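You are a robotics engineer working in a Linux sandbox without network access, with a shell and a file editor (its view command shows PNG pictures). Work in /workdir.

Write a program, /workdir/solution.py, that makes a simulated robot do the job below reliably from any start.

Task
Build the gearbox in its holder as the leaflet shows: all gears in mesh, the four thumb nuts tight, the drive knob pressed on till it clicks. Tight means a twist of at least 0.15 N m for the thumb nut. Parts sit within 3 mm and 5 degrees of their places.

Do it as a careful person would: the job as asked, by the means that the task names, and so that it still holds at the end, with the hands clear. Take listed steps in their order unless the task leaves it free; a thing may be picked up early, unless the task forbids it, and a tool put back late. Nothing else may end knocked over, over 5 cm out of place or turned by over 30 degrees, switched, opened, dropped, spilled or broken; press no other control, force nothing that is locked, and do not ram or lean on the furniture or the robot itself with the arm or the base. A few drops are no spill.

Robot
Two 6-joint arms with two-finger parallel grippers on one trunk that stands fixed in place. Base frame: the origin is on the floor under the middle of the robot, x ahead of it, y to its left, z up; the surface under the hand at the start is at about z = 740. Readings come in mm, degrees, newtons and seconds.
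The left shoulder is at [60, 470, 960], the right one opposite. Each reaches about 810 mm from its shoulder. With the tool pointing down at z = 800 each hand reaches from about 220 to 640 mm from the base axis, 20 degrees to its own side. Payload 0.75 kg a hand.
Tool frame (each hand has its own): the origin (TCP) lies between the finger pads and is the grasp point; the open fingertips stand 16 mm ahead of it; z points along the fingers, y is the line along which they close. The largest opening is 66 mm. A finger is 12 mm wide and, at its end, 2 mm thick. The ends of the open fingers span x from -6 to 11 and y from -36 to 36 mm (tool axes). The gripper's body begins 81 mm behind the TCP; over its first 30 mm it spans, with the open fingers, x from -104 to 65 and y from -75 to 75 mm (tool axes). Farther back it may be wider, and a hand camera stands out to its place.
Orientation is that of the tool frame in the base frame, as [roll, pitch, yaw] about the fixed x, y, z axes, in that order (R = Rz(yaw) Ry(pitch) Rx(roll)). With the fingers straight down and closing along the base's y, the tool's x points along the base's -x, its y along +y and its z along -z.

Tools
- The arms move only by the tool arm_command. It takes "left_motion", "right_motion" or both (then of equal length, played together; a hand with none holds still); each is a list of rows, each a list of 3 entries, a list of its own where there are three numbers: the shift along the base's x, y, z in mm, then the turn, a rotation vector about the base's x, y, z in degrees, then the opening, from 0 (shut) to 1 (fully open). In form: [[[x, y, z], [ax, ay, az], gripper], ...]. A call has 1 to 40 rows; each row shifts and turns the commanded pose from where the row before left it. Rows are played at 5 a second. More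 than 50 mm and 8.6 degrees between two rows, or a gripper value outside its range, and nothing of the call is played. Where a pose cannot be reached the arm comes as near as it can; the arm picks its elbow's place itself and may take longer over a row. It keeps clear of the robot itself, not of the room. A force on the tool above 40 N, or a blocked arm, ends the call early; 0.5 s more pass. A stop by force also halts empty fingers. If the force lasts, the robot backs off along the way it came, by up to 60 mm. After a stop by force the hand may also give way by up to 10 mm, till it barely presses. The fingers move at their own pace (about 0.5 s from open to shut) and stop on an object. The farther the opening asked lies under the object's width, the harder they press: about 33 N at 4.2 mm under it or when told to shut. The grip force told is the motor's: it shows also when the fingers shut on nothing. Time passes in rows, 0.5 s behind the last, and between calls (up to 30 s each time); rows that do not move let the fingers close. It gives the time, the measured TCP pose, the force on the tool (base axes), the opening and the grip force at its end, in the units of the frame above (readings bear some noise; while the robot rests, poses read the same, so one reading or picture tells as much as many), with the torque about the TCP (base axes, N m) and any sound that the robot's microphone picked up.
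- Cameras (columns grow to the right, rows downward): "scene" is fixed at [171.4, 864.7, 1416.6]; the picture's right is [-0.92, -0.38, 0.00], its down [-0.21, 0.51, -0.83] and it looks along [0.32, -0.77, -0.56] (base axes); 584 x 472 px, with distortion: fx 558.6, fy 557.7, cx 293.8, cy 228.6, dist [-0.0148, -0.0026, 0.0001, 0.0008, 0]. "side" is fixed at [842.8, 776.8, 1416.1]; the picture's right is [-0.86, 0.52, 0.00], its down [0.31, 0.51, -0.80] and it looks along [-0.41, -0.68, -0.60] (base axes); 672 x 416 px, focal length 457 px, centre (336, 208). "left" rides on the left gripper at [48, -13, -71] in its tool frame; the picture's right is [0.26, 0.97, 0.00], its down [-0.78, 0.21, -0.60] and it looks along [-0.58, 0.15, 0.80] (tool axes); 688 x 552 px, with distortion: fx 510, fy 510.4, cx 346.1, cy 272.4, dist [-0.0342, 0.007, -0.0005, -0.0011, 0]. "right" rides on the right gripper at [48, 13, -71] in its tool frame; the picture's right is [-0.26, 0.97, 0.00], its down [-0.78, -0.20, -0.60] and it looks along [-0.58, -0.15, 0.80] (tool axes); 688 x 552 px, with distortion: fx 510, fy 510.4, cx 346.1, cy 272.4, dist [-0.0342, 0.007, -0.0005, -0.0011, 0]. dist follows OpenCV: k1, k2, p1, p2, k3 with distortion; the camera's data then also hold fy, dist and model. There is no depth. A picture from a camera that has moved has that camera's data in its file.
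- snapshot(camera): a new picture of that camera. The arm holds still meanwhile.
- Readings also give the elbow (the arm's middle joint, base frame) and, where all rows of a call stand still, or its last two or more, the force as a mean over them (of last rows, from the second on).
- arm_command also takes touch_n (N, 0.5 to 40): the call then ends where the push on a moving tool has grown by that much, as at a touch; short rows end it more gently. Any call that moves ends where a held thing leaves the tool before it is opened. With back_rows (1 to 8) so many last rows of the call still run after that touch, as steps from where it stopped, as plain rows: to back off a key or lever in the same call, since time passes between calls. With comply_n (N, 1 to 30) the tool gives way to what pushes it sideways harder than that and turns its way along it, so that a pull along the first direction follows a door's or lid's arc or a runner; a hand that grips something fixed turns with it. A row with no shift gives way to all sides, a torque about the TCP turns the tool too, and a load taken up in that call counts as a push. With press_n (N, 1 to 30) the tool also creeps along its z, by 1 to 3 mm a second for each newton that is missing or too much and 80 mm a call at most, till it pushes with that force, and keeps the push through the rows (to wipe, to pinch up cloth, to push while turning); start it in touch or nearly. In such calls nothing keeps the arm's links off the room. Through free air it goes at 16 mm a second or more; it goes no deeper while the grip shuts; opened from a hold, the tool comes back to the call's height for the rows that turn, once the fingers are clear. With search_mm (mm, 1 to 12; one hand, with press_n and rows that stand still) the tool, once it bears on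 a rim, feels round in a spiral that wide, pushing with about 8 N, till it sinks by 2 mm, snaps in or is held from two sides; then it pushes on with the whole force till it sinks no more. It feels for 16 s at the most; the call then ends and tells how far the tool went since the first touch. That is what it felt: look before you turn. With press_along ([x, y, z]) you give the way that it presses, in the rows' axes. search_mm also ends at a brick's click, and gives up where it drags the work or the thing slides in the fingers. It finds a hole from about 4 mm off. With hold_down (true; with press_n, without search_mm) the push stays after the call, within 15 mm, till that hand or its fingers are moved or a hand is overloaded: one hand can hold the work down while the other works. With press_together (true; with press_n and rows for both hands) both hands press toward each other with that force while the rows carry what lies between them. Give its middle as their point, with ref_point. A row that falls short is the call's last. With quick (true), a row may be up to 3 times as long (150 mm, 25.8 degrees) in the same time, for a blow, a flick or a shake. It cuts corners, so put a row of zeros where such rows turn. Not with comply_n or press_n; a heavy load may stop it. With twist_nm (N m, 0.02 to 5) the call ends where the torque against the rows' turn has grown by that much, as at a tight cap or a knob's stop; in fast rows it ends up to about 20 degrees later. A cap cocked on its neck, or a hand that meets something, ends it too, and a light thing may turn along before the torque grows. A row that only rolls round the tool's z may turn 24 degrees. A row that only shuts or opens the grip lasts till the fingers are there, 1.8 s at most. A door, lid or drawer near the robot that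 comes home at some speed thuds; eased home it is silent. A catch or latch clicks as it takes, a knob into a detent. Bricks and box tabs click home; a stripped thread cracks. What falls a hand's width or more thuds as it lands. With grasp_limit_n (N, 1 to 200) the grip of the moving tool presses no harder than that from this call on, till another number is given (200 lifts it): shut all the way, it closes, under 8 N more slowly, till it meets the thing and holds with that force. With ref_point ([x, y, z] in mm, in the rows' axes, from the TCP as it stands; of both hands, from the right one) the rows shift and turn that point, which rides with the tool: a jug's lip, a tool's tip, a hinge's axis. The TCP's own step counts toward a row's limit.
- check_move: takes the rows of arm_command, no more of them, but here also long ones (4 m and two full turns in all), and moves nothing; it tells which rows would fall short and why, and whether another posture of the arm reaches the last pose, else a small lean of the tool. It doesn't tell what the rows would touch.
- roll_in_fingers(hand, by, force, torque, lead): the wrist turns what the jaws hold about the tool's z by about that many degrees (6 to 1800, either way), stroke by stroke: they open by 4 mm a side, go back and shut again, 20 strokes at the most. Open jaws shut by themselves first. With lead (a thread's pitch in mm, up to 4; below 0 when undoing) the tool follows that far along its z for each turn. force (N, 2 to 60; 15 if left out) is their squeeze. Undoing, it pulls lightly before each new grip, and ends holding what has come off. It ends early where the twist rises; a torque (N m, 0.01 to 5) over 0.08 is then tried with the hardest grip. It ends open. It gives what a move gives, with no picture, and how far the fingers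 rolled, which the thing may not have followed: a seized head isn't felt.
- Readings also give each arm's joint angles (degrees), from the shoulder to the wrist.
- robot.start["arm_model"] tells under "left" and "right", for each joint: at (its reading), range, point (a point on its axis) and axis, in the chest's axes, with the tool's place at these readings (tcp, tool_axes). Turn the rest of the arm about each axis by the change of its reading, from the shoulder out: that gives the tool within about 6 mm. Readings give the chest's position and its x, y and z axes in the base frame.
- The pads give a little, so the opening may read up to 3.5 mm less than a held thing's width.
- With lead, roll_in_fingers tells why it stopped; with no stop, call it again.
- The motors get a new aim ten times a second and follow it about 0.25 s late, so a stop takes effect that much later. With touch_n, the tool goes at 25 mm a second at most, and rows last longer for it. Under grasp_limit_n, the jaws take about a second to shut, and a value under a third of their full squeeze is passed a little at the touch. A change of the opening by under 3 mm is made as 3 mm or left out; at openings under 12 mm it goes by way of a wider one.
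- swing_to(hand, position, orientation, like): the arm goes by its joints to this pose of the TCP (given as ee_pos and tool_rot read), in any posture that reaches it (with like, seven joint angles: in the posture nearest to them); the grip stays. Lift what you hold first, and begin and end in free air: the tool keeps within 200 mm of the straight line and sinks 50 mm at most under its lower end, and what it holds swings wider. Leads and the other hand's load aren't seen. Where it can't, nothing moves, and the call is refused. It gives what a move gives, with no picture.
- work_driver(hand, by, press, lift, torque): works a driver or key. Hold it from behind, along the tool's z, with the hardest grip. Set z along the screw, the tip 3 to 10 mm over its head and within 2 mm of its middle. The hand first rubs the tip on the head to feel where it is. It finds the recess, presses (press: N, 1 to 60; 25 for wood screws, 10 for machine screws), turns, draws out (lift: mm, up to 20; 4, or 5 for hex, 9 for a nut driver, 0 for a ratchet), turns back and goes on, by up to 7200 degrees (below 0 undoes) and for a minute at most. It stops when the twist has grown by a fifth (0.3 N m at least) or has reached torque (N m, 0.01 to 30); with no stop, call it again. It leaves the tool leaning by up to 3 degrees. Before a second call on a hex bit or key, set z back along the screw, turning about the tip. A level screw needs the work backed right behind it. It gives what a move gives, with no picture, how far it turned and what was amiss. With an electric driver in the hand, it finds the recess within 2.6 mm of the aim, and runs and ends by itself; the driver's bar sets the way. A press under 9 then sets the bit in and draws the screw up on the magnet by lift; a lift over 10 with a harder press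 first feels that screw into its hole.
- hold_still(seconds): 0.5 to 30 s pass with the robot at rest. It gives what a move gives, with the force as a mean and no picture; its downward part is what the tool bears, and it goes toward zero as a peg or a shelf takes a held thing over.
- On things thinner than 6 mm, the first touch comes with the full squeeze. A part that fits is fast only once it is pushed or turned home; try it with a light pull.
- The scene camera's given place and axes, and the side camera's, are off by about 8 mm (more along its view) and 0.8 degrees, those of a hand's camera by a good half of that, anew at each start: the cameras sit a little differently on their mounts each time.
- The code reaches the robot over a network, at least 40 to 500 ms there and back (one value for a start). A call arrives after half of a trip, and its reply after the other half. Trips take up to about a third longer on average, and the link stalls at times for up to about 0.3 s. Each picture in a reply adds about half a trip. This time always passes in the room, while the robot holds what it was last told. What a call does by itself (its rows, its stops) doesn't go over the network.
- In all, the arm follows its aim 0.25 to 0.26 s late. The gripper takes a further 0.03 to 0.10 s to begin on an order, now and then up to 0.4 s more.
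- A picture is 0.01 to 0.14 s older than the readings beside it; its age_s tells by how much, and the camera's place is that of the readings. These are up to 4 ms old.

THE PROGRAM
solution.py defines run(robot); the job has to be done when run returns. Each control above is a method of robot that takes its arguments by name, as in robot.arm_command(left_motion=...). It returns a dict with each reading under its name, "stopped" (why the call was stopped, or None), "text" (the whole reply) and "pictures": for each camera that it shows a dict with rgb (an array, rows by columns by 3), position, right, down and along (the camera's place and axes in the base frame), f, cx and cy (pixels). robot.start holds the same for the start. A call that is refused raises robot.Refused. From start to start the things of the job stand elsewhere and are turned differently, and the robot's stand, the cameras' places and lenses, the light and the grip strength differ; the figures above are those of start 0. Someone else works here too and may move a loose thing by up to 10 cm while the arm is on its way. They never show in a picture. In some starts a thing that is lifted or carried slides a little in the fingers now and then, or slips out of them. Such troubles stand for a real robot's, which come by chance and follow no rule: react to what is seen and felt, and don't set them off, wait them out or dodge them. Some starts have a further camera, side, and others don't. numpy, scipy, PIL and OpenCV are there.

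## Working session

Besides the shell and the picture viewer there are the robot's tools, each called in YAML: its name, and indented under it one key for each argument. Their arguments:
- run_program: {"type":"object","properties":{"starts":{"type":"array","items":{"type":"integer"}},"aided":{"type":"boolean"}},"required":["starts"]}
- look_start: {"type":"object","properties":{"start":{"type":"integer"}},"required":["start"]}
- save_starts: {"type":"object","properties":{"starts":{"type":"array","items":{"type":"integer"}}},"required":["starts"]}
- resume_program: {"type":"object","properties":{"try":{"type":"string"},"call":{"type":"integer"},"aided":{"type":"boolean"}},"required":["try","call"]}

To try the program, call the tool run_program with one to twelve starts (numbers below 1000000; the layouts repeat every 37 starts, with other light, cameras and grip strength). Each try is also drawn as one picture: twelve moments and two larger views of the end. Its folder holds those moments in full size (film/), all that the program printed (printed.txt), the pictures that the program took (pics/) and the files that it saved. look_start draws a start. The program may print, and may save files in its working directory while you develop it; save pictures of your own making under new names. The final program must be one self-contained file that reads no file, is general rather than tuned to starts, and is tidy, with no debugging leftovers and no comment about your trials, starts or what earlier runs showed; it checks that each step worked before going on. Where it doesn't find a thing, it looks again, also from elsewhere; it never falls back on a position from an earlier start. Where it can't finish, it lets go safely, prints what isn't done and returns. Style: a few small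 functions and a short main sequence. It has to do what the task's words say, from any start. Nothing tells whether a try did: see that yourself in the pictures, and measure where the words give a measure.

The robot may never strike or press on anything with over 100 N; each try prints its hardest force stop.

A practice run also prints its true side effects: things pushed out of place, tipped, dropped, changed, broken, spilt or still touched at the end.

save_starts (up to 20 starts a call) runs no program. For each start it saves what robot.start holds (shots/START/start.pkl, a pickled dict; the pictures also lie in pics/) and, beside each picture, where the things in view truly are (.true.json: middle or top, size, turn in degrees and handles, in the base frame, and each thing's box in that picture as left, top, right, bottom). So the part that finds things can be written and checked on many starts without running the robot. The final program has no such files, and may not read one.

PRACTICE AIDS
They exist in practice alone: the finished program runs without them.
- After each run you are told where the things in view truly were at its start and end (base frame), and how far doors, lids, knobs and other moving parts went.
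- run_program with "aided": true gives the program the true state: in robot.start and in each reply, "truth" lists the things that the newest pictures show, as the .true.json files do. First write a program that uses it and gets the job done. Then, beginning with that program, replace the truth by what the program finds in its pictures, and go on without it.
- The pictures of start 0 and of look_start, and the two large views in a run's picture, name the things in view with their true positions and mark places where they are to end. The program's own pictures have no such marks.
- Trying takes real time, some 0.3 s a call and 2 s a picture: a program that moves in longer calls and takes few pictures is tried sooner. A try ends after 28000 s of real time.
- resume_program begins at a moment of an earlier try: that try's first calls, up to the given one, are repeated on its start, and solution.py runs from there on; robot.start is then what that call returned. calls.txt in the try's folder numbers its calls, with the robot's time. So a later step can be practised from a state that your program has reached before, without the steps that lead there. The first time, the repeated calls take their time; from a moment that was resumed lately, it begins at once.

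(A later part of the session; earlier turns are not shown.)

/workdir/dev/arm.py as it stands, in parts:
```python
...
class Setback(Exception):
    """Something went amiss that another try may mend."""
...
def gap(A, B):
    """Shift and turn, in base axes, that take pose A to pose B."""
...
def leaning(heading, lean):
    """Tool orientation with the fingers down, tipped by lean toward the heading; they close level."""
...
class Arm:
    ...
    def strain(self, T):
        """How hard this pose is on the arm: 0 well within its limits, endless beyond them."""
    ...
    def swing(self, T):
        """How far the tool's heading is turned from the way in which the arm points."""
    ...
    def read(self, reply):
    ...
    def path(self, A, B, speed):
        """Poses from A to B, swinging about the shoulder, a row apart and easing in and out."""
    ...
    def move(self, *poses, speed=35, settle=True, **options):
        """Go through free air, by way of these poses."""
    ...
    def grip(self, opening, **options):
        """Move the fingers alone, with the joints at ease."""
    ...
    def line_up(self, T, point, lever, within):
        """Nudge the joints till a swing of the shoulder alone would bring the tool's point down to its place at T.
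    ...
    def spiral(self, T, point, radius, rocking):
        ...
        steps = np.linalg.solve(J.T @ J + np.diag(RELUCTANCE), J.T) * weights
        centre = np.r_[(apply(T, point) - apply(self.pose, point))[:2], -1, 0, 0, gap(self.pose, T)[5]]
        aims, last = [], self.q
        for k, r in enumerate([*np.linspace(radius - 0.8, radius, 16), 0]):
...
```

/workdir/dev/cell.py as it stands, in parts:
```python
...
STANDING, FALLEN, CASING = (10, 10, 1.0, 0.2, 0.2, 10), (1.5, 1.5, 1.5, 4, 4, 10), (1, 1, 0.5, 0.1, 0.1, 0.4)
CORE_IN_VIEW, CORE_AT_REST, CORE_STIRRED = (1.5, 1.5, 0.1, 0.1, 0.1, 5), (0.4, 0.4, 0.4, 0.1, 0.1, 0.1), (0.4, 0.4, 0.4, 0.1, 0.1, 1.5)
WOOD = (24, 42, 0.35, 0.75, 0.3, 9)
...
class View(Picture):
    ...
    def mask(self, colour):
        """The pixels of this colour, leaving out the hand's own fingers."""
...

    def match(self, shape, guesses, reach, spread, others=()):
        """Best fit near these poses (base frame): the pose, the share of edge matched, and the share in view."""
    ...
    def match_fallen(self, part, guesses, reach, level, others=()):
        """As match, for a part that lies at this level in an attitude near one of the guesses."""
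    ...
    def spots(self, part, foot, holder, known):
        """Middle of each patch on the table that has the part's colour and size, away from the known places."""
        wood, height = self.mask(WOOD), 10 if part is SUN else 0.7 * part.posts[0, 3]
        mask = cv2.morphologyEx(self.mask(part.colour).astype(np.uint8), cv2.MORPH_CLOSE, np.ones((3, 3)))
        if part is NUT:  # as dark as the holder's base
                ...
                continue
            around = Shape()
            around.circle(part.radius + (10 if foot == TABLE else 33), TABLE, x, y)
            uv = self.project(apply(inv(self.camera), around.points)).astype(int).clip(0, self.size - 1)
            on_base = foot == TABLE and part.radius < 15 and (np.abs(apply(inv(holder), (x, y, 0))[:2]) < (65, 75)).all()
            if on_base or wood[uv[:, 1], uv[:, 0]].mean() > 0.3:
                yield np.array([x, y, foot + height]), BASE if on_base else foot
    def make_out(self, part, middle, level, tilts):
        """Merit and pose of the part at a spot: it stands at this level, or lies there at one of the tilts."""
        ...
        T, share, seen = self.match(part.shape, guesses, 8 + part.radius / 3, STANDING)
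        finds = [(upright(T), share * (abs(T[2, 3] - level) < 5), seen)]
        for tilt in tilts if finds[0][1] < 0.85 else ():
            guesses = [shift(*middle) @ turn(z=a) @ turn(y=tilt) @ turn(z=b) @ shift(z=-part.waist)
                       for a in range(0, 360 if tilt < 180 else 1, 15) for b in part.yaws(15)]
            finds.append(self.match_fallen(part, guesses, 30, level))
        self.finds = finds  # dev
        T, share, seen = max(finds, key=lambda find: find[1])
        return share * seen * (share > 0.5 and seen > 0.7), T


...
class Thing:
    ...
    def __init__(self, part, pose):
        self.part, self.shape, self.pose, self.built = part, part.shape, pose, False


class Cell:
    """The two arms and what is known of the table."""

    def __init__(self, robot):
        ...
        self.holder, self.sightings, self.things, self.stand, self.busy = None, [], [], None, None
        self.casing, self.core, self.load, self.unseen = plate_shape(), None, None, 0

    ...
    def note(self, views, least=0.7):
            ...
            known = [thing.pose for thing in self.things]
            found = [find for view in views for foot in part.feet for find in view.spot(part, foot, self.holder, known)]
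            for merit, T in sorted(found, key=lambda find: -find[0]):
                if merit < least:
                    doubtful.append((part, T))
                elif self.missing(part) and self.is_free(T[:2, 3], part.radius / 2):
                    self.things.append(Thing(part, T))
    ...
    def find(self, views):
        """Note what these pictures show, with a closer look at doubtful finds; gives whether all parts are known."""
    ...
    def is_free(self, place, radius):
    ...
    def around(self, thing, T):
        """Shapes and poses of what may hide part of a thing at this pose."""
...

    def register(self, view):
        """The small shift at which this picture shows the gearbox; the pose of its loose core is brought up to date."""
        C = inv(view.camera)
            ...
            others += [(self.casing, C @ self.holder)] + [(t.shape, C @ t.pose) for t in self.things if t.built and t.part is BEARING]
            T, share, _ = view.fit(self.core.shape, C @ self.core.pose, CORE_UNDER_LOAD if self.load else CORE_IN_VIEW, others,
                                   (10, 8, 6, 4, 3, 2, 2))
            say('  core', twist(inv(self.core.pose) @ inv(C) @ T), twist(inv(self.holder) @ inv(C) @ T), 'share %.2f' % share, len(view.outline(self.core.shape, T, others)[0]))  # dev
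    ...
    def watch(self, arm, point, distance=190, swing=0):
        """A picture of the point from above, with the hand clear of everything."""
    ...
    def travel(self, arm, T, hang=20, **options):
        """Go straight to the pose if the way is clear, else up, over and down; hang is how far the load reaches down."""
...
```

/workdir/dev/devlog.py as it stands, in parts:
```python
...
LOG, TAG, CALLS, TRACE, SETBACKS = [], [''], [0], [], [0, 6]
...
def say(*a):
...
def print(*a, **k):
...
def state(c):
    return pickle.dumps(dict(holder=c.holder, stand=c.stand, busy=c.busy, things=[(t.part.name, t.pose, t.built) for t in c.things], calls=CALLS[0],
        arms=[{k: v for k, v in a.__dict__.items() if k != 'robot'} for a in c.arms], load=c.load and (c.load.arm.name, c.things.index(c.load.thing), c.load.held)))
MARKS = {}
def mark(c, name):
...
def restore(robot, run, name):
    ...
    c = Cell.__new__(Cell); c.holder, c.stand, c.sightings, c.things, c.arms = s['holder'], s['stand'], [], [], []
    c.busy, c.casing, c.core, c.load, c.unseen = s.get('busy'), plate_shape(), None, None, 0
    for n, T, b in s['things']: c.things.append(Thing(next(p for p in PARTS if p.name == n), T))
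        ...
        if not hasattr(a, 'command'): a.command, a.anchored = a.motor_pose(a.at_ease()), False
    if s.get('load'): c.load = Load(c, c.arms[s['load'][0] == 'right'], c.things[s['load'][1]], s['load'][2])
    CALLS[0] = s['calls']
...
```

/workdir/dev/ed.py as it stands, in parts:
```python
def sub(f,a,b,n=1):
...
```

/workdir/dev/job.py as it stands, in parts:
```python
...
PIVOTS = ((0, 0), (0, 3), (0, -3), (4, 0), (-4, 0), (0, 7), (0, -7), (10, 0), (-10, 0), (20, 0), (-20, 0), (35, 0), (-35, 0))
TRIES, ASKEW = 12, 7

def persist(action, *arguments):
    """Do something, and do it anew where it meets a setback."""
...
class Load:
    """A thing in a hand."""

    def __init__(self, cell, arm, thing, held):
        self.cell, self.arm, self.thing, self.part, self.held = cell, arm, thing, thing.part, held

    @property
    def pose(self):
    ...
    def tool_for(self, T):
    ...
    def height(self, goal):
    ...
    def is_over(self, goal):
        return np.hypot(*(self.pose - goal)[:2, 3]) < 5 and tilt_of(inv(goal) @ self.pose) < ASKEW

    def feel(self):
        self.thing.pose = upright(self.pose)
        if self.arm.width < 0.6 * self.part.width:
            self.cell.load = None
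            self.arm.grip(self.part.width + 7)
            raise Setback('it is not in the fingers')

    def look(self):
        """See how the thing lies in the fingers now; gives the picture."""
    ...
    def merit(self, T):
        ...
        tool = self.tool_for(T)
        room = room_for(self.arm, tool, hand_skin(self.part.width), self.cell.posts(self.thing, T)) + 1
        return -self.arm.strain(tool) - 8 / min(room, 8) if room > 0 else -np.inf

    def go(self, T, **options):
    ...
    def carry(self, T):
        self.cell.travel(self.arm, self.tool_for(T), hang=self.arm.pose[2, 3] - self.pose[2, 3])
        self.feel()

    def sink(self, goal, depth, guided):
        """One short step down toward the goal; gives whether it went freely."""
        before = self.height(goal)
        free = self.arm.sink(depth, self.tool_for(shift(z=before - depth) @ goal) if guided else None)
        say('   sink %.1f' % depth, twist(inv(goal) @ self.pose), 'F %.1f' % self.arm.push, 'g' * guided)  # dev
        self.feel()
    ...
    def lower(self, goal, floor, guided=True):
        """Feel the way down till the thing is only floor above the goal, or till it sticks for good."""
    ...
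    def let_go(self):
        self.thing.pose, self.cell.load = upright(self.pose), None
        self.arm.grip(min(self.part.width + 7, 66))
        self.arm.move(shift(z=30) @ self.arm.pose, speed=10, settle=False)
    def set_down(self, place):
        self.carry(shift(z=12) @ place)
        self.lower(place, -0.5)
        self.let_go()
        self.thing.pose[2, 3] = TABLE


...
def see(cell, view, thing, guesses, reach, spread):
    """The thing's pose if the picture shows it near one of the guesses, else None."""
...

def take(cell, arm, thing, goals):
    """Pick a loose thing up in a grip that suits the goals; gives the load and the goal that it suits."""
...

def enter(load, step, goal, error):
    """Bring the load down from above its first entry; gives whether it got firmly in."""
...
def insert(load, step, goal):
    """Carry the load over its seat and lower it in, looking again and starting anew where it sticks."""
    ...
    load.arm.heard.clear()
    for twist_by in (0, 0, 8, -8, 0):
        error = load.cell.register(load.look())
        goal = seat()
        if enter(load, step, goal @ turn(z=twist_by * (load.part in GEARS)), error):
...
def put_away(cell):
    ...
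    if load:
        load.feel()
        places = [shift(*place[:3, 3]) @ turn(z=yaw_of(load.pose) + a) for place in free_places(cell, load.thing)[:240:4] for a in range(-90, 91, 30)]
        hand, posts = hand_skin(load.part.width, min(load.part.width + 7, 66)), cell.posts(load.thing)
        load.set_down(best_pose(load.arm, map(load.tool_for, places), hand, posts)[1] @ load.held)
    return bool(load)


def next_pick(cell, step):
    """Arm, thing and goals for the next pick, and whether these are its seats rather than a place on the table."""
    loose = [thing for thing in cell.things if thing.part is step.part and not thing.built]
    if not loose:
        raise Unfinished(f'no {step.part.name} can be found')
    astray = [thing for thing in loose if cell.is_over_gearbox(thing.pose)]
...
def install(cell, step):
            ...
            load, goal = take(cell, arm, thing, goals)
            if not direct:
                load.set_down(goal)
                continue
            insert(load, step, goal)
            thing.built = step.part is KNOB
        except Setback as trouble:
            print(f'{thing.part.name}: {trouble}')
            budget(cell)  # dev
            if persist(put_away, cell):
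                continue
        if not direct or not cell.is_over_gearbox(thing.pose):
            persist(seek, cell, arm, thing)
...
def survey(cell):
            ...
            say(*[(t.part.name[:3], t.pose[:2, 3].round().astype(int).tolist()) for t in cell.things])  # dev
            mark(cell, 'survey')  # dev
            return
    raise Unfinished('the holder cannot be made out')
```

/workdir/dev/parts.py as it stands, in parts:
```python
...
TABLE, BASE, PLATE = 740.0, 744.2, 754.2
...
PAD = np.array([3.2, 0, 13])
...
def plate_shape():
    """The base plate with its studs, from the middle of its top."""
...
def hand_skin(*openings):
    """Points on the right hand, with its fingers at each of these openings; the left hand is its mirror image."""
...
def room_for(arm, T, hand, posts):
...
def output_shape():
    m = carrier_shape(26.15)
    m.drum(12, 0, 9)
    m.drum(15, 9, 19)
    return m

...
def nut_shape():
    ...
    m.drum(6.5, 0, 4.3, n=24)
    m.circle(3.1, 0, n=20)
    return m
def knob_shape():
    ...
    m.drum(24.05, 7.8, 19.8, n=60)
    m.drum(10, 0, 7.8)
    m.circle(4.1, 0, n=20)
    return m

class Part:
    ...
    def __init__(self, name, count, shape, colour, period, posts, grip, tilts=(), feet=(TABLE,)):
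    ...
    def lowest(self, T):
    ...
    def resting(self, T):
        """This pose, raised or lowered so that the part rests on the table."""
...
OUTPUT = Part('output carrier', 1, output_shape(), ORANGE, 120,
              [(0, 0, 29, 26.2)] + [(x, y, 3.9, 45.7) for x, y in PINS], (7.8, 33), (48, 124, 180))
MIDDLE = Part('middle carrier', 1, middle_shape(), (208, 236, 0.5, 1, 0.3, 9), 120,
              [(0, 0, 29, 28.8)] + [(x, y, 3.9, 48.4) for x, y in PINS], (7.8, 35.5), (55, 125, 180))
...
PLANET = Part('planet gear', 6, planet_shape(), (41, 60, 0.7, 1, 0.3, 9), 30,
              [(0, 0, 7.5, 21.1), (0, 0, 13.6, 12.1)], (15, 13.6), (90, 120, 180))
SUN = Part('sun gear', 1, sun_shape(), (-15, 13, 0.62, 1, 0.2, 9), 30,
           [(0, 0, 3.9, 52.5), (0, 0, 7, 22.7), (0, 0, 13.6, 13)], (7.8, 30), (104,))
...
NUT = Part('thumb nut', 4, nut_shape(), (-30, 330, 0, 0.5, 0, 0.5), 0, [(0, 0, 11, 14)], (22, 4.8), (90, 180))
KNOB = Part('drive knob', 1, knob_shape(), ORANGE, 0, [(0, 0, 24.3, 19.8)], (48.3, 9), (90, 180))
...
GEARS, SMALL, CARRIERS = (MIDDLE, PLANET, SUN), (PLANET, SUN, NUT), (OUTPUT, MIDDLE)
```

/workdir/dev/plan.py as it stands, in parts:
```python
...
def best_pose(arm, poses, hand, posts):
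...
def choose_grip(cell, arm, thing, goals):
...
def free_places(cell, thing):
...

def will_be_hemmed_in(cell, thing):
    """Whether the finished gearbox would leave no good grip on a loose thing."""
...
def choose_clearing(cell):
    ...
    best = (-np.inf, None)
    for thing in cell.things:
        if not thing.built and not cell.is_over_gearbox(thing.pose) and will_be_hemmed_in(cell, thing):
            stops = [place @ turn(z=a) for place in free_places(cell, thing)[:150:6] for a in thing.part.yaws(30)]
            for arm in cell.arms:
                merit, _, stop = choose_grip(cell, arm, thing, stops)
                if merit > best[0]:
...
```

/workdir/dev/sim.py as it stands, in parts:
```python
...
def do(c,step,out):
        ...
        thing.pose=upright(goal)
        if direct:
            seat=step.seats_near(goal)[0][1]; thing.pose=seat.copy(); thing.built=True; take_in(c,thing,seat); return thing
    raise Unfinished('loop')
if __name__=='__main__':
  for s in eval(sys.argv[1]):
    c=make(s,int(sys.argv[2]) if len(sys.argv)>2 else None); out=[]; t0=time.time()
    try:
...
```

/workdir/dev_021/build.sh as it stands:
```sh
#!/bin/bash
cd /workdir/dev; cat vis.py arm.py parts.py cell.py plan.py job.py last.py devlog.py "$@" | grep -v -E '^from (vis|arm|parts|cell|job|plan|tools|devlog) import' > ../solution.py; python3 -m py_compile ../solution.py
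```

```bash
cd /workdir/dev && cat > e31.py <<'E'
from ed import sub
sub('parts.py',"    m.drum(12, 0, 9)\n    m.drum(15, 9, 19)\n","    m.drum(12, 0, 8.6)\n    m.drum(16, 8.6, 19)\n")
sub('parts.py',"m.circle(3.1, 0, n=20)","m.circle(3.73, 0, n=20)")
sub('parts.py',"    m.drum(10, 0, 7.8)\n    m.circle(4.1, 0, n=20)\n","    m.drum(12, 0, 7.8)\n    m.circle(4.05, 0, n=20)\n")

sub('cell.py','''    def match(self, shape, guesses''','''    def shows(self, colour, T, radius):
        """How much of a circle round this pose has the colour."""
        ring = Shape()
        ring.circle(radius, 0)
        uv = self.project(apply(inv(self.camera) @ T, ring.points)).astype(int).clip(0, self.size - 1)
        return self.mask(colour)[uv[:, 1], uv[:, 0]].mean()

    def match(self, shape, guesses''')
sub('cell.py',"        wood, height = self.mask(WOOD), 10 if part is SUN else 0.7 * part.posts[0, 3]\n","        height = 10 if part is SUN else 0.7 * part.posts[0, 3]\n")
sub('cell.py','''            around = Shape()
            around.circle(part.radius + (10 if foot == TABLE else 33), TABLE, x, y)
            uv = self.project(apply(inv(self.camera), around.points)).astype(int).clip(0, self.size - 1)
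''','')
sub('cell.py',"if on_base or wood[uv[:, 1], uv[:, 0]].mean() > 0.3:","if on_base or self.shows(WOOD, shift(x, y, TABLE), part.radius + (10 if foot == TABLE else 33)) > 0.3:")
sub('cell.py','''        finds = [(upright(T), share * (abs(T[2, 3] - level) < 5), seen)]
        for tilt in tilts if finds[0][1] < 0.85 else ():
''','''        finds = [(share * (seen > 0.7 and abs(T[2, 3] - level) < 5), share * seen, upright(T))]
        for tilt in tilts if finds[0][0] < 0.87 else ():
''')
sub('cell.py','''            finds.append(self.match_fallen(part, guesses, 30, level))
        self.finds = finds  # dev
        T, share, seen = max(finds, key=lambda find: find[1])
        return share * seen * (share > 0.5 and seen > 0.7), T
''','''            T, share, seen = self.match_fallen(part, guesses, 30, level)
            if seen > 0.7 and self.shows(part.colour, T @ shift(z=part.waist - 1), 0.4 * part.girth) > 0.5:
                finds.append((share - 0.03, share * seen + 0.1, T))
        self.finds = finds  # dev
        share, merit, T = max(finds, key=lambda find: find[0])
        return merit * (share > 0.5), T
''')
sub('cell.py','''        self.part, self.shape, self.pose, self.built = part, part.shape, pose, False
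''','''        self.part, self.shape, self.pose, self.built = part, part.shape, pose, False

    @property
    def has_fallen(self):
        return tilt_of(self.pose) > 20
''')
sub('cell.py',"self.casing, self.core, self.load, self.unseen = plate_shape(), None, None, 0","self.casing, self.core, self.load, self.unseen, self.surveyed = plate_shape(), None, None, 0, False")
sub('cell.py','''            found = [find for view in views for foot in part.feet for find in view.spot(part, foot, self.holder, known)]
            for merit, T in sorted(found, key=lambda find: -find[0]):
                if merit < least:
                    doubtful.append((part, T))
''','''            found = [view.make_out(part, *spot, part.tilts * self.surveyed)
                     for view in views for foot in part.feet for spot in view.spots(part, foot, self.holder, known)]
            for merit, T in sorted(found, key=lambda find: -find[0]):
                say('  found', part.name, '%.2f' % merit, T[:3, 3], 'tilt %.0f' % tilt_of(T)) if self.surveyed else 0  # dev
                if merit < least:
                    doubtful += [(part, T)] * (merit > 0)
''')
sub('cell.py','''    def register(self, view):
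        """The small shift at which this picture shows the gearbox; the pose of its loose core is brought up to date."""''',
'''    def register(self, view, spread=CORE_IN_VIEW):
        """The small shift at which this picture shows the gearbox; its loose core's pose is brought up to date within spread."""''')
sub('cell.py','''view.fit(self.core.shape, C @ self.core.pose, CORE_UNDER_LOAD if self.load else CORE_IN_VIEW, others,
                                   (10, 8, 6, 4, 3, 2, 2))''','''view.fit(self.core.shape, C @ self.core.pose, spread, others, (10, 8, 6, 4, 3, 2, 2))''')

sub('arm.py','''        centre = np.r_[(apply(T, point) - apply(self.pose, point))[:2], -1, 0, 0, gap(self.pose, T)[5]]
''','''        creep = turn(z=self.q[0])[:2, 0]  # a tool that bears down creeps away from the shoulder
        centre = np.r_[(apply(T, point) - apply(self.pose, point))[:2] - creep, -1, 0, 0, gap(self.pose, T)[5]]
''')

sub('plan.py','''def will_be_hemmed_in(''','''def choose_tipping(cell, arm, thing):
    """As choose_grip, for a fallen thing: it is taken by its widest place and set down upright, or so that it can be next time."""
    part, tilt, top = thing.part, tilt_of(thing.pose), np.degrees(np.arctan2(*thing.pose[1::-1, 2]))
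    hand, posts = hand_skin(part.girth, min(part.girth + 14, 66)), cell.posts(thing)

    def tools(points, headings):
        for heading, lean in product(headings, range(-45, 66, 5)):
            merit, T = best_pose(arm, [shift(*point) @ leaning(heading, lean) @ shift(*-PAD) for point in points], hand, posts)
            if merit > -np.inf:
                yield merit - (lean / 35) ** 2, T

    def worth(T):
        if tilt_of(T) < 17:
            return -tilt_of(T) / 4
        rests = any(abs(tilt_of(T) - rest) < 4 for rest in part.tilts if rest < min(tilt + 10, 160))
        return -12 - tilt_of(T) / 15 if rests and T[0, 2] < -0.3 else -np.inf

    middle = apply(thing.pose, (0, 0, part.waist)).clip((-np.inf, -np.inf, TABLE + 8))
    places = sorted((apply(T, (0, 0, part.waist)) for T in free_places(cell, thing)), key=lambda place: np.linalg.norm(place - middle))
    picks, puts = tools([middle], top + np.arange(0, 360, 180 if tilt < 160 else 30)), tools(places[:300:50], range(0, 360, 30))
    ways = ((take + put, pick, place @ inv(pick) @ thing.pose) for (take, pick), (put, place) in product(picks, puts))
    merit, pick, goal = max(((merit + worth(T), pick, T) for merit, pick, T in ways), key=lambda way: way[0], default=(-np.inf, None, None))
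    return (merit, pick, part.resting(goal)) if merit > -np.inf else (merit, None, None)


def will_be_hemmed_in(''')

sub('job.py',"TRIES, ASKEW = 12, 7","TRIES, ASKEW, OVERSTRAINED = 16, 7, 6")
sub('job.py','''    def __init__(self, cell, arm, thing, held):
        self.cell, self.arm, self.thing, self.part, self.held = cell, arm, thing, thing.part, held
''','''    def __init__(self, cell, arm, thing, held, width):
        self.cell, self.arm, self.thing, self.part, self.held, self.width = cell, arm, thing, thing.part, held, width
''')
sub('job.py',"return np.hypot(*(self.pose - goal)[:2, 3]) < 5 and","return np.hypot(*(self.pose - goal)[:2, 3]) < (9 if self.part in GEARS else 5) and")
sub('job.py','''        if self.arm.width < 0.6 * self.part.width:
            self.cell.load = None
            self.arm.grip(self.part.width + 7)
''','''        if self.arm.width < 0.6 * self.width:
            self.cell.load = None
            self.arm.grip(self.width + 7)
''')
sub('job.py','''        room = room_for(self.arm, tool, hand_skin(self.part.width), self.cell.posts(self.thing, T)) + 1
        return -self.arm.strain(tool) - 8 / min(room, 8) if room > 0 else -np.inf
''','''        room, strain = room_for(self.arm, tool, hand_skin(self.width), self.cell.posts(self.thing, T)) + 1, self.arm.strain(tool)
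        return -strain - 8 / min(room, 8) if room > 0 and strain < OVERSTRAINED else -np.inf
''')
sub('job.py',"        self.cell.travel(self.arm, self.tool_for(T), hang=self.arm.pose[2, 3] - self.pose[2, 3])\n",
"        self.cell.travel(self.arm, self.tool_for(T), hang=max(self.tool_for(U)[2, 3] - self.part.lowest(U) for U in (self.pose, T)))\n")
sub('job.py','''        free = self.arm.sink(depth, self.tool_for(shift(z=before - depth) @ goal) if guided else None)
''','''        tool = self.tool_for(shift(z=before - depth) @ goal)
        free = self.arm.sink(depth, tool if guided and self.arm.strain(tool) < OVERSTRAINED else None)
''')
sub('job.py',"self.arm.grip(min(self.part.width + 7, 66))","self.arm.grip(min(self.width + 7, 66))")
sub('job.py','''        self.lower(place, -0.5)
        self.let_go()
        self.thing.pose[2, 3] = TABLE
''','''        stops = 0
        while self.height(place) > 0.5 and stops < 2:
            stops += not self.sink(place, np.clip(self.height(place) + 0.5, 2.5, 4.5), True)
        self.let_go()
''')
s=open('job.py').read()
a=s.index("def take(cell"); b=s.index("def enter(")
s=s[:a]+'''def look_again(cell, arm, thing):
    """Look at a loose thing from close by, and bring its pose up to date."""
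    view = cell.watch(arm, apply(thing.pose, (0, 0, thing.part.height / 2)))
    if thing.has_fallen:
        T, share, _ = view.match_fallen(thing.part, [thing.pose], 24, thing.part.lowest(thing.pose), cell.around(thing, thing.pose))
        say('  see fallen', thing.part.name, twist(inv(thing.pose) @ T), 'share %.2f' % share)  # dev
        LOG[-1].update(tag='see'), LOG[-1].setdefault('fits', []).append((thing.shape, inv(view.camera) @ T))  # dev
        T = T if share > 0.5 else None
    else:
        T = see(cell, view, thing, [thing.pose], 24, STANDING)
    if T is None or abs(T[2, 3] - thing.pose[2, 3]) > 5:
        raise Setback('it is not where it was')
    thing.pose = T if thing.has_fallen else upright(T)


def grasp(cell, arm, thing, pick, width):
    """Come down on a thing, shut the fingers on it where it has this width, and lift it a little."""
    if pick is None:
        raise Setback('there is no room to grip it')
    say('  grip', arm.name, 'lean %.0f swing %.0f' % (180 - tilt_of(pick), arm.swing(pick)), thing.pose[:3, 3], 'tilt %.0f' % tilt_of(thing.pose))  # dev
    pads = apply(inv(thing.pose) @ pick, PAD)
    middle = pads * (0, 0, 1) if thing.part in SMALL else pads
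    opening = min(width + 14 + 2 * np.linalg.norm(pads - middle), 66)
    cell.travel(arm, shift(z=apply(thing.pose, thing.part.shape.points)[:, 2].max() + 18 - apply(pick, PAD)[2]) @ pick, opening=opening)
    arm.line_up(pick, PAD, 10, 1.3)
    for short in (3, 0):
        if arm.pose[2, 3] - pick[2, 3] > 1 + 1.5 * short:
            arm.sink(arm.pose[2, 3] - pick[2, 3] - short)
    say('  at pick', twist(inv(pick) @ arm.pose), 'F %.1f' % arm.push)  # dev
    arm.grip(0, grasp_limit_n=200)
    if not 0.6 * width < arm.width < width + 3:
        arm.grip(opening)
        raise Setback('the fingers do not close on it')
    held = inv(arm.pose) @ thing.pose
    cell.load = load = Load(cell, arm, thing, shift(y=-apply(held, middle)[1]) @ held, width)
    arm.move(shift(z=30) @ arm.pose, speed=8)
    return load


def take(cell, arm, thing, goals):
    """Pick a loose thing up in a grip that suits the goals; gives the load and the goal that it suits."""
    look_again(cell, arm, thing)
    if thing.has_fallen:
        _, pick, goal = choose_tipping(cell, arm, thing)
        say('  tip', '%.1f' % _, goal is not None and (goal[:3, 3], 'to tilt %.0f' % tilt_of(goal), 'put lean %.0f swing %.0f' % (180 - tilt_of(goal @ inv(thing.pose) @ pick), arm.swing(goal @ inv(thing.pose) @ pick))))  # dev
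        return grasp(cell, arm, thing, pick, thing.part.girth), goal
    _, pick, goal = choose_grip(cell, arm, thing, goals)
    say('  merit %.1f' % _)  # dev
    load = grasp(cell, arm, thing, pick, thing.part.width)
    load.look()
    inject(load)  # dev
    return load, goal


'''+s[b:]
open('job.py','w').write(s)
sub('job.py','''    for twist_by in (0, 0, 8, -8, 0):
        error = load.cell.register(load.look())
''','''    for tries, twist_by in enumerate((0, 0, 8, -8)):
        error = load.cell.register(load.look(), CORE_STIRRED if tries else CORE_AT_REST)
''')
sub('job.py','''        load.feel()
        places = [shift(*place[:3, 3]) @ turn(z=yaw_of(load.pose) + a) for place in free_places(cell, load.thing)[:240:4] for a in range(-90, 91, 30)]
        hand, posts = hand_skin(load.part.width, min(load.part.width + 7, 66)), cell.posts(load.thing)
        load.set_down(best_pose(load.arm, map(load.tool_for, places), hand, posts)[1] @ load.held)
''','''        load.feel()
        with suppress(Setback):
            load.look()
        hand, posts = hand_skin(load.width, min(load.width + 7, 66)), cell.posts(load.thing)
        for attitude in (upright(load.pose), load.pose):
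            places = [load.part.resting(place @ turn(z=a) @ frame(rot=attitude[:3, :3]))
                      for place in free_places(cell, load.thing)[:240:4] for a in range(-90, 91, 30)]
            merit, tool = best_pose(load.arm, map(load.tool_for, places), hand, posts)
            if merit > -np.inf:
                break
        load.set_down(tool @ load.held)
''')
sub('job.py','''    loose = [thing for thing in cell.things if thing.part is step.part and not thing.built]
''','''    for thing in cell.things:
        if thing.has_fallen:
            return max(cell.arms, key=lambda arm: choose_tipping(cell, arm, thing)[0]), thing, [], False
    loose = [thing for thing in cell.things if thing.part is step.part and not thing.built]
''')
sub('job.py','''            if not direct:
                load.set_down(goal)
                continue
            insert(load, step, goal)
            thing.built = step.part is KNOB
''','''            if direct:
                insert(load, step, goal)
                thing.built = step.part is KNOB
            else:
                load.set_down(goal)
''')
sub('job.py','''            if persist(put_away, cell):
                continue
''','''            if persist(put_away, cell) and direct:
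                cell.register(persist(cell.watch, arm, apply(cell.holder, (0, 0, 45))))
''')
sub('job.py',"            mark(cell, 'survey')  # dev\n","            mark(cell, 'survey')  # dev\n            cell.surveyed = True\n")
sub('devlog.py',"c.load.held)))","c.load.held, c.load.width)))")
sub('devlog.py',"c.things[s['load'][1]], s['load'][2])","c.things[s['load'][1]], s['load'][2], (s['load'] + (c.things[s['load'][1]].part.width,))[3])")
sub('devlog.py',"c.load, c.unseen = s.get('busy'), plate_shape(), None, None, 0","c.load, c.unseen, c.surveyed = s.get('busy'), plate_shape(), None, None, 0, True")
open('devlog.py','a').write("def inject(load): pass\n")
E
python3 e31.py && ./build.sh && cat sim.py mock.py; grep -n "say\b" vis.py arm.py parts.py cell.py | head -5; python3 -c "
import cell; print(hasattr(cell,'say'))"
```

```text
# symbolic run of the planner on every layout
import sys
exec(open('../solution.py').read())
class Rb: start=pickle.load(open('/workdir/shots/0/start.pkl','rb'))
N={p.name:p for p in PARTS}; N['gearbox cover']=COVER
LAY=pickle.load(open('/workdir/dev/layouts.pkl','rb'))
FOURTH={0:(377,314),1:(635,108),2:(356,158),3:(583,30),4:(460,110),5:(502,-270),6:(381,59),7:(349,216),8:(341,254),9:(364,-133),10:(673,196),11:(438,148),12:(418,-43),13:(323,-125),14:(391,277),15:(402,94),16:(449,-91),17:(354,-167),18:(330,-264),19:(395,274),20:(298,-40),21:(385,-162),22:(510,-250),23:(482,-78),24:(406,-52),25:(350,-262),26:(397,-19),27:(321,-70),28:(301,-54),29:(360,117),30:(521,125),31:(422,100),32:(482,-126),33:(315,-97),34:(379,111),35:(400,-239),36:(438,-28)}
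def make(s,seed=None):
    T,H,K,_=LAY[s]; c=Cell(Rb)
    if seed is not None:
        rng=np.random.default_rng(seed*100+s)
        for a in c.arms: a.set_errors(rng.normal(size=17)*ERROR_SPREAD*np.r_[.3,.3,.5,.7,.9,.5,np.zeros(11)])
    for t in T:
        p=N[t['name']]; c.things.append(Thing(p,shift(*t['centre'][:2],TABLE+16*(p is BEARING))@turn(z=t['yaw'])))
        if p is BEARING: c.stand=np.array(t['centre'][:2])
    c.things+=[Thing(KNOB,shift(*np.mean(K,0),TABLE)),Thing(NUT,shift(*FOURTH[s],TABLE))]
    P=np.array([(*t.pose[:2,3],t.part.radius) for t in c.things])
    if s==24: h=(480,300)
    elif H: h=np.round((H[-1]-(30,0))/50)*50+(30,0)
    else: h=max(((x,y) for x in (430,480,530) for y in range(-50,151,50)),key=lambda p:(np.maximum(np.abs(P[:,:2]-p)-(65,75),0).max(1)-P[:,2]).min())
    c.holder=shift(*h,PLATE)
    return c
def info(arm,pick):
    pass
    q=arm.joints_for(pick); return 'lean %.0f q2 %.0f q4 %.0f q5 %.0f'%(180-tilt_of(pick),q[1],q[3],q[4])
def do(c,step,out):
    for _ in range(4):
        arm,thing,goals,direct=next_pick(c,step)
        merit,pick,goal=choose_grip(c,arm,thing,goals)
        place=goal@inv(thing.pose)@pick; q=np.array([arm.joints_for(U) for U in (pick,place)])
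        if merit<-13 or not direct or q[:,4].min()<22: out.append(f'{thing.part.name[:3]}{"" if direct else "->"}({thing.pose[0,3]:.0f},{thing.pose[1,3]:.0f}) {merit:.0f} {"CORNER " if thing.part in SMALL and np.hypot(*apply(inv(thing.pose)@pick,PAD)[:2])>5 else ""}{arm.name[0]} {info(arm,pick)}/{q[1,4]:.0f}')
        thing.pose=upright(goal)
        if direct:
            seat=step.seats_near(goal)[0][1]; thing.pose=seat.copy(); thing.built=True; take_in(c,thing,seat); return thing
    raise Unfinished('loop')
if __name__=='__main__':
  for s in eval(sys.argv[1]):
    c=make(s,int(sys.argv[2]) if len(sys.argv)>2 else None); out=[]; t0=time.time()
    try:
        if 'clear_behind' in globals():
            def shift_aside(cell,thing,arm,goals):
                m,pick,goal=choose_grip(cell,arm,thing,goals); out.append(f'EARLY {thing.part.name[:3]}({thing.pose[0,3]:.0f},{thing.pose[1,3]:.0f}) {m:.0f} {arm.name[0]} {info(arm,pick)}'); thing.pose=upright(goal)
            clear_behind(c)
        for step in stack(c): do(c,step,out)
        for stud in CROSSWISE:
            n=do(c,Step(NUT,at(c,NUT_FREE,stud),casing=[2],firm=1.3,floor=-.8),out); n.pose[2,3]=PLATE+77
        do(c,Step(KNOB,at(c,91),core=[8.7],firm=4.5,floor=.5),out)
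    except Unfinished as e: out.append('FAIL '+str(e)+str([t.pose[:2,3] for t in c.things if not t.built and t.part.name in str(e)]))
    print(s,c.holder[:2,3],'%.0fs'%(time.time()-t0),' | '.join(out),flush=True)
import sys
exec(open('../solution.py').read())
import os; os.chdir('/tmp')
class Fake:
    class Refused(Exception): pass
    def __init__(s):
        s.start=pickle.load(open('/workdir/shots/%s/start.pkl'%sys.argv[2],'rb')); s.r=dict(s.start); s.t=0; s.A={n:Arm(s,n) for n in('left','right')}
        s.cmd={n:a.command for n,a in s.A.items()}
    def follow(s,n):
        a=s.A[n]; aim=solve_joints(inv(shift(*a.shoulder))@s.cmd[n])[0]
        for _ in range(2):
            mid=aim-(a.aim_for(a.q,np.zeros(6))-a.q); band=a.aim_for(a.q,np.ones(6))-a.at_ease(); a.q=np.clip(a.q,mid-band,mid+band)
        T=a.motor_pose(a.q); q=a.q*a.signs
        s.r.update({n+'_ee_pos':T[:3,3].tolist(),n+'_tool_rot':Rotation.from_matrix(T[:3,:3]).as_euler('xyz',degrees=True).tolist(),n+'_joint angles':[q[0],q[1],0,*q[2:]]})
    def out(s): s.t+=.7; return {**s.r,'time':s.t,'stopped':None,'text':'time'}
    def swing_to(s,hand,position,orientation,like):
        s.cmd[hand]=frame(position,Rotation.from_euler('xyz',orientation,degrees=True).as_matrix()); s.follow(hand); return s.out()
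    def arm_command(s,left_motion=None,right_motion=None,**o):
        n='left' if left_motion else 'right'; rows=left_motion or right_motion; assert len(rows)<=40
        for p,r,g in rows:
            assert np.linalg.norm(p)<=50*(1+2*o.get('quick',0)) and np.linalg.norm(r)<=8.6*(1+2*o.get('quick',0))
            s.cmd[n]=frame(s.cmd[n][:3,3]+np.round(p,1),(turn(*np.round(r,2))@s.cmd[n])[:3,:3]); s.follow(n); s.t+=.2; s.r[n+'_width']=max(g*66,WIDTH[0])
        return s.out()
    def snapshot(s,camera):
        a=s.A[camera]; C=a.motor_pose(a.q)@a.given_mount
        return {'pictures':{camera:{**s.start['pictures'][camera],'position':C[:3,3],'right':C[:3,0],'down':C[:3,1],'along':C[:3,2]}}}
WIDTH=[22]
_take=take
def take(cell,arm,thing,goals):
    WIDTH[0]=thing.part.width; return _take(cell,arm,thing,goals)
Picture.fit=lambda s,shape,T,*a,**k:(T,.9,np.eye(6))
View.match=lambda s,shape,G,*a:(G[0],.9,1)
_r=restore
def restore(robot,run,name):
    c=_r(robot,run,name)
    for a in c.arms: a.read(robot.start); a.aim=a.at_ease(); a.anchored=False; a.side=1 if a.name=='left' else -1
    return c
_s=Arm.sink
def sink(s,depth,toward=None,push=0):
    if push: s.heard.append('snap'); return False
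    if np.random.rand()<.15: return False
    return _s(s,depth,toward,push)
Arm.sink=sink
twist_felt=lambda arm: .3*(np.random.rand()<.3)
_t=turn_nut
turn_nut=lambda *a,**k: _t(*a,**k) or True
def survey(c):
    d=restore(c.arms[0].robot,sys.argv[1],'survey'); c.__dict__.update(d.__dict__)
run(Fake())
arm.py:251:            say('   move', self.aim - self.q - (self.leads * self.terms(self.q, np.sign(run))).sum(1), np.sign(run) * (np.abs(run) > 0.8), twist(inv(poses[-1]) @ self.pose)[:3], 'F %.1f' % self.push)  # dev
arm.py:271:            say('   line', (turn(z=-self.q[0])[:3, :3] @ left[:3])[:2], left[3:], 'h %.1f' % -miss[2], 'F %.1f' % self.push)  # dev
cell.py:261:                say('  found', part.name, '%.2f' % merit, T[:3, 3], 'tilt %.0f' % tilt_of(T)) if self.surveyed else 0  # dev
cell.py:274:                say('  closer', part.name, T[:3, 3])  # dev
cell.py:326:        say('  casing', twist(shift(z=-50) @ inv(self.holder) @ inv(C) @ T @ shift(z=50)), 'share %.2f' % share, len(view.outline(self.casing, T, others)[0]))  # dev
False
```

```bash
cd /workdir/dev && cat > w6.py <<'E'
import sys; sys.argv=sys.argv[:1]+['[]']+sys.argv[1:]
exec(open('sim.py').read().replace("__name__=='__main__'","0"))
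rng=np.random.default_rng(int(sys.argv[2]))
for k in range(int(sys.argv[3])):
    s=int(rng.integers(37)); c=make(s,1); part=[OUTPUT,MIDDLE,SUN,PLANET,NUT,KNOB][k%6]
    th=[t for t in c.things if t.part is part]; th=th[rng.integers(len(th))]
    tilt=rng.choice([t for t in part.tilts if t<180 or part not in CARRIERS])
    for _ in range(100):
        p=th.pose[:2,3]+rng.normal(size=2)*30; old=c.things; c.things=[t for t in old if t is not th]; ok=c.is_free(p,part.radius+12) and p[0]>270; c.things=old
        if ok: break
    th.pose=part.resting(shift(*p,TABLE)@turn(z=rng.uniform(0,360))@turn(y=tilt)@turn(z=rng.uniform(0,360))); out=f'{s} {part.name[:4]} {p.round()} t{tilt} top {np.degrees(np.arctan2(th.pose[1,2],th.pose[0,2])):.0f}'; t0=time.time()
    for i in range(4):
        (m,pick,goal),arm=max(((choose_tipping(c,a,th),a) for a in c.arms),key=lambda w:w[0][0])
        if pick is None: out+=' FAIL'; break
        put=goal@inv(th.pose)@pick; sg=lambda T:np.sign(-T[2,0])*(180-tilt_of(T))
        out+=f' | {arm.name[0]} {m:.0f} lean {sg(pick):.0f}/{sg(put):.0f} sw {arm.swing(pick):.0f}/{arm.swing(put):.0f} -> t{tilt_of(goal):.0f} d{np.linalg.norm((goal-th.pose)[:2,3]):.0f} path {max(arm.strain(U) for U in arm.path(shift(z=140)@pick,shift(z=140)@put,35)):.0f}'
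        th.pose=goal
        if not th.has_fallen: break
    print(out,'%.0fs'%(time.time()-t0),flush=True)
E
timeout 550 python3 w6.py 1 36
```

```text
17 outp [386. 331.] t124 top -18 | l -25 lean -40/35 sw 4/-96 -> t49 d22 path 0 | l -7 lean 30/-20 sw 85/-5 -> t1 d17 path 0 3s
32 midd [458. 409.] t55 top -162 | l -5 lean 10/-45 sw 28/-14 -> t0 d51 path 0 2s
32 sun  [659. 492.] t104 top -76 | l -31 lean -35/-35 sw 102/28 -> t104 d326 path 4 | l -23 lean 0/0 sw 28/-1 -> t104 d5 path 0 | l -22 lean 0/0 sw -1/-1 -> t104 d0 path 0 | l -22 lean 0/0 sw -1/-1 -> t104 d0 path 0 9s
27 plan [ 500. -120.] t120 top 73 | r -24 lean 5/35 sw 34/59 -> t90 d215 path 0 | l -15 lean 30/-45 sw -0/-125 -> t15 d112 path inf 3s
0 thum [296. 257.] t90 top -165 | l -15 lean 30/-45 sw 59/48 -> t15 d116 path 0 2s
10 driv [ 483. -189.] t180 top -136 | r -26 lean 50/-40 sw 41/-45 -> t90 d164 path 0 | r -8 lean 55/-35 sw -47/-31 -> t0 d131 path 0 4s
5 outp [452. 277.] t48 top -170 | l -5 lean 25/-25 sw 38/-2 -> t2 d25 path 0 1s
22 midd [655. 133.] t55 top -147 FAIL 1s
2 sun  [570. 291.] t104 top -176 | l -23 lean 0/0 sw 24/-10 -> t104 d11 path 0 | l -22 lean 0/0 sw -10/-10 -> t104 d0 path 0 | l -22 lean 0/0 sw -10/-10 -> t104 d0 path 0 | l -22 lean 0/0 sw -10/-10 -> t104 d0 path 0 5s
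2 plan [606. 103.] t120 top 69 FAIL 1s
30 thum [632.  35.] t90 top -50 | l -33 lean 50/50 sw -13/-60 -> t90 d296 path 0 | r -24 lean 0/0 sw 2/1 -> t90 d253 path 0 | r -21 lean 0/0 sw 1/1 -> t90 d0 path 0 | r -21 lean 0/0 sw 1/1 -> t90 d0 path 0 6s
11 driv [ 464. -302.] t90 top -128 | r -10 lean 35/-40 sw 31/8 -> t15 d13 path 0 2s
15 outp [573. 142.] t124 top -130 FAIL 1s
36 midd [480. 345.] t125 top -38 | l -23 lean -30/40 sw -20/-68 -> t55 d285 path 0 | l -6 lean -25/30 sw -66/26 -> t0 d252 path 1 3s
21 sun  [318.  26.] t104 top -29 | r -19 lean 45/-45 sw 90/71 -> t14 d158 path 1 2s
21 plan [ 303. -264.] t180 top 135 | r -26 lean 30/-30 sw 35/-17 -> t120 d181 path 0 | r -22 lean 15/-15 sw -17/12 -> t90 d4 path 0 | r -22 lean 0/0 sw 12/12 -> t90 d0 path 0 | r -22 lean 0/0 sw 12/12 -> t90 d0 path 0 7s
1 thum [495. 161.] t180 top 94 | l -30 lean 55/-35 sw -51/94 -> t90 d13 path 0 | l -24 lean 0/0 sw 95/-2 -> t90 d223 path 0 | l -21 lean 0/0 sw -2/-2 -> t90 d0 path 0 | l -21 lean 0/0 sw -2/-2 -> t90 d0 path 0 7s
6 driv [ 497. -315.] t180 top -99 | r -27 lean 55/-35 sw 63/40 -> t90 d13 path 1 | r -9 lean 50/-40 sw 42/69 -> t0 d12 path 0 4s
3 outp [544. 225.] t48 top -68 | l -7 lean 0/45 sw -40/-32 -> t3 d15 path 0 2s
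15 midd [682.  -1.] t125 top 26 FAIL 1s
20 sun  [337.  40.] t104 top 46 | l -15 lean -35/55 sw 101/-27 -> t14 d190 path 3 2s
2 plan [274. -14.] t120 top -83 | r -23 lean 25/-5 sw 33/3 -> t90 d337 path 0 | r -14 lean 30/-45 sw 3/-86 -> t15 d9 path 1 2s
24 thum [371. -27.] t90 top 106 | l -11 lean 40/-45 sw -16/-78 -> t5 d195 path 0 2s
29 driv [ 618. -194.] t90 top 141 | r -8 lean 50/-40 sw -67/-18 -> t0 d279 path 0 2s
3 outp [523. 165.] t124 top -135 | l -26 lean -5/-5 sw 80/3 -> t124 d6 path 1 | l -24 lean 0/0 sw 3/3 -> t124 d0 path 0 | l -24 lean 0/0 sw 3/3 -> t124 d0 path 0 | l -24 lean 0/0 sw 3/3 -> t124 d0 path 0 7s
22 midd [633. 177.] t125 top -21 | l -27 lean 25/25 sw 6/-65 -> t125 d283 path 3 | r -22 lean 25/-45 sw 7/-35 -> t55 d228 path 0 | r -5 lean 15/-40 sw -36/-6 -> t0 d21 path 0 3s
1 sun  [323. 341.] t104 top -129 | l -18 lean 55/-35 sw 80/-33 -> t14 d168 path 0 2s
36 plan [314.  96.] t120 top 178 | l -23 lean 15/-15 sw 54/-5 -> t90 d19 path 0 | l -21 lean 0/0 sw -5/3 -> t90 d189 path 0 | l -21 lean 0/0 sw 3/3 -> t90 d0 path 0 | l -21 lean 0/0 sw 3/3 -> t90 d0 path 0 8s
28 thum [585. 171.] t180 top -34 | l -28 lean 55/-35 sw -65/-42 -> t90 d203 path 0 | l -10 lean 50/-40 sw -44/24 -> t0 d82 path 0 5s
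27 driv [ 394. -296.] t180 top -142 | r -26 lean 45/-45 sw -50/-26 -> t90 d12 path 0 | r -12 lean 30/-45 sw -28/-19 -> t15 d71 path 0 5s
11 outp [362.  73.] t124 top 10 | l -24 lean -30/45 sw 59/-70 -> t49 d35 path 1 | r -5 lean 25/-25 sw 1/2 -> t1 d390 path 0 4s
23 midd [373. 314.] t55 top 140 | l -6 lean 10/-45 sw -15/-5 -> t0 d16 path 0 2s
13 sun  [479. 479.] t104 top -96 | l -15 lean 45/-45 sw 85/-58 -> t14 d228 path 0 2s
9 plan [ 620. -266.] t120 top -13 | r -26 lean 15/45 sw -33/77 -> t90 d244 path 0 | r -15 lean -20/55 sw 76/49 -> t15 d269 path 0 5s
28 thum [364. -48.] t180 top 12 | r -29 lean 55/-35 sw 79/-39 -> t90 d142 path 0 | r -9 lean 45/-40 sw -40/49 -> t5 d6 path 0 6s
12 driv [613. -82.] t180 top -176 | r -37 lean 45/-45 sw -32/-66 -> t90 d248 path 0 | r -8 lean 45/-45 sw -69/5 -> t0 d100 path 0 4s
```

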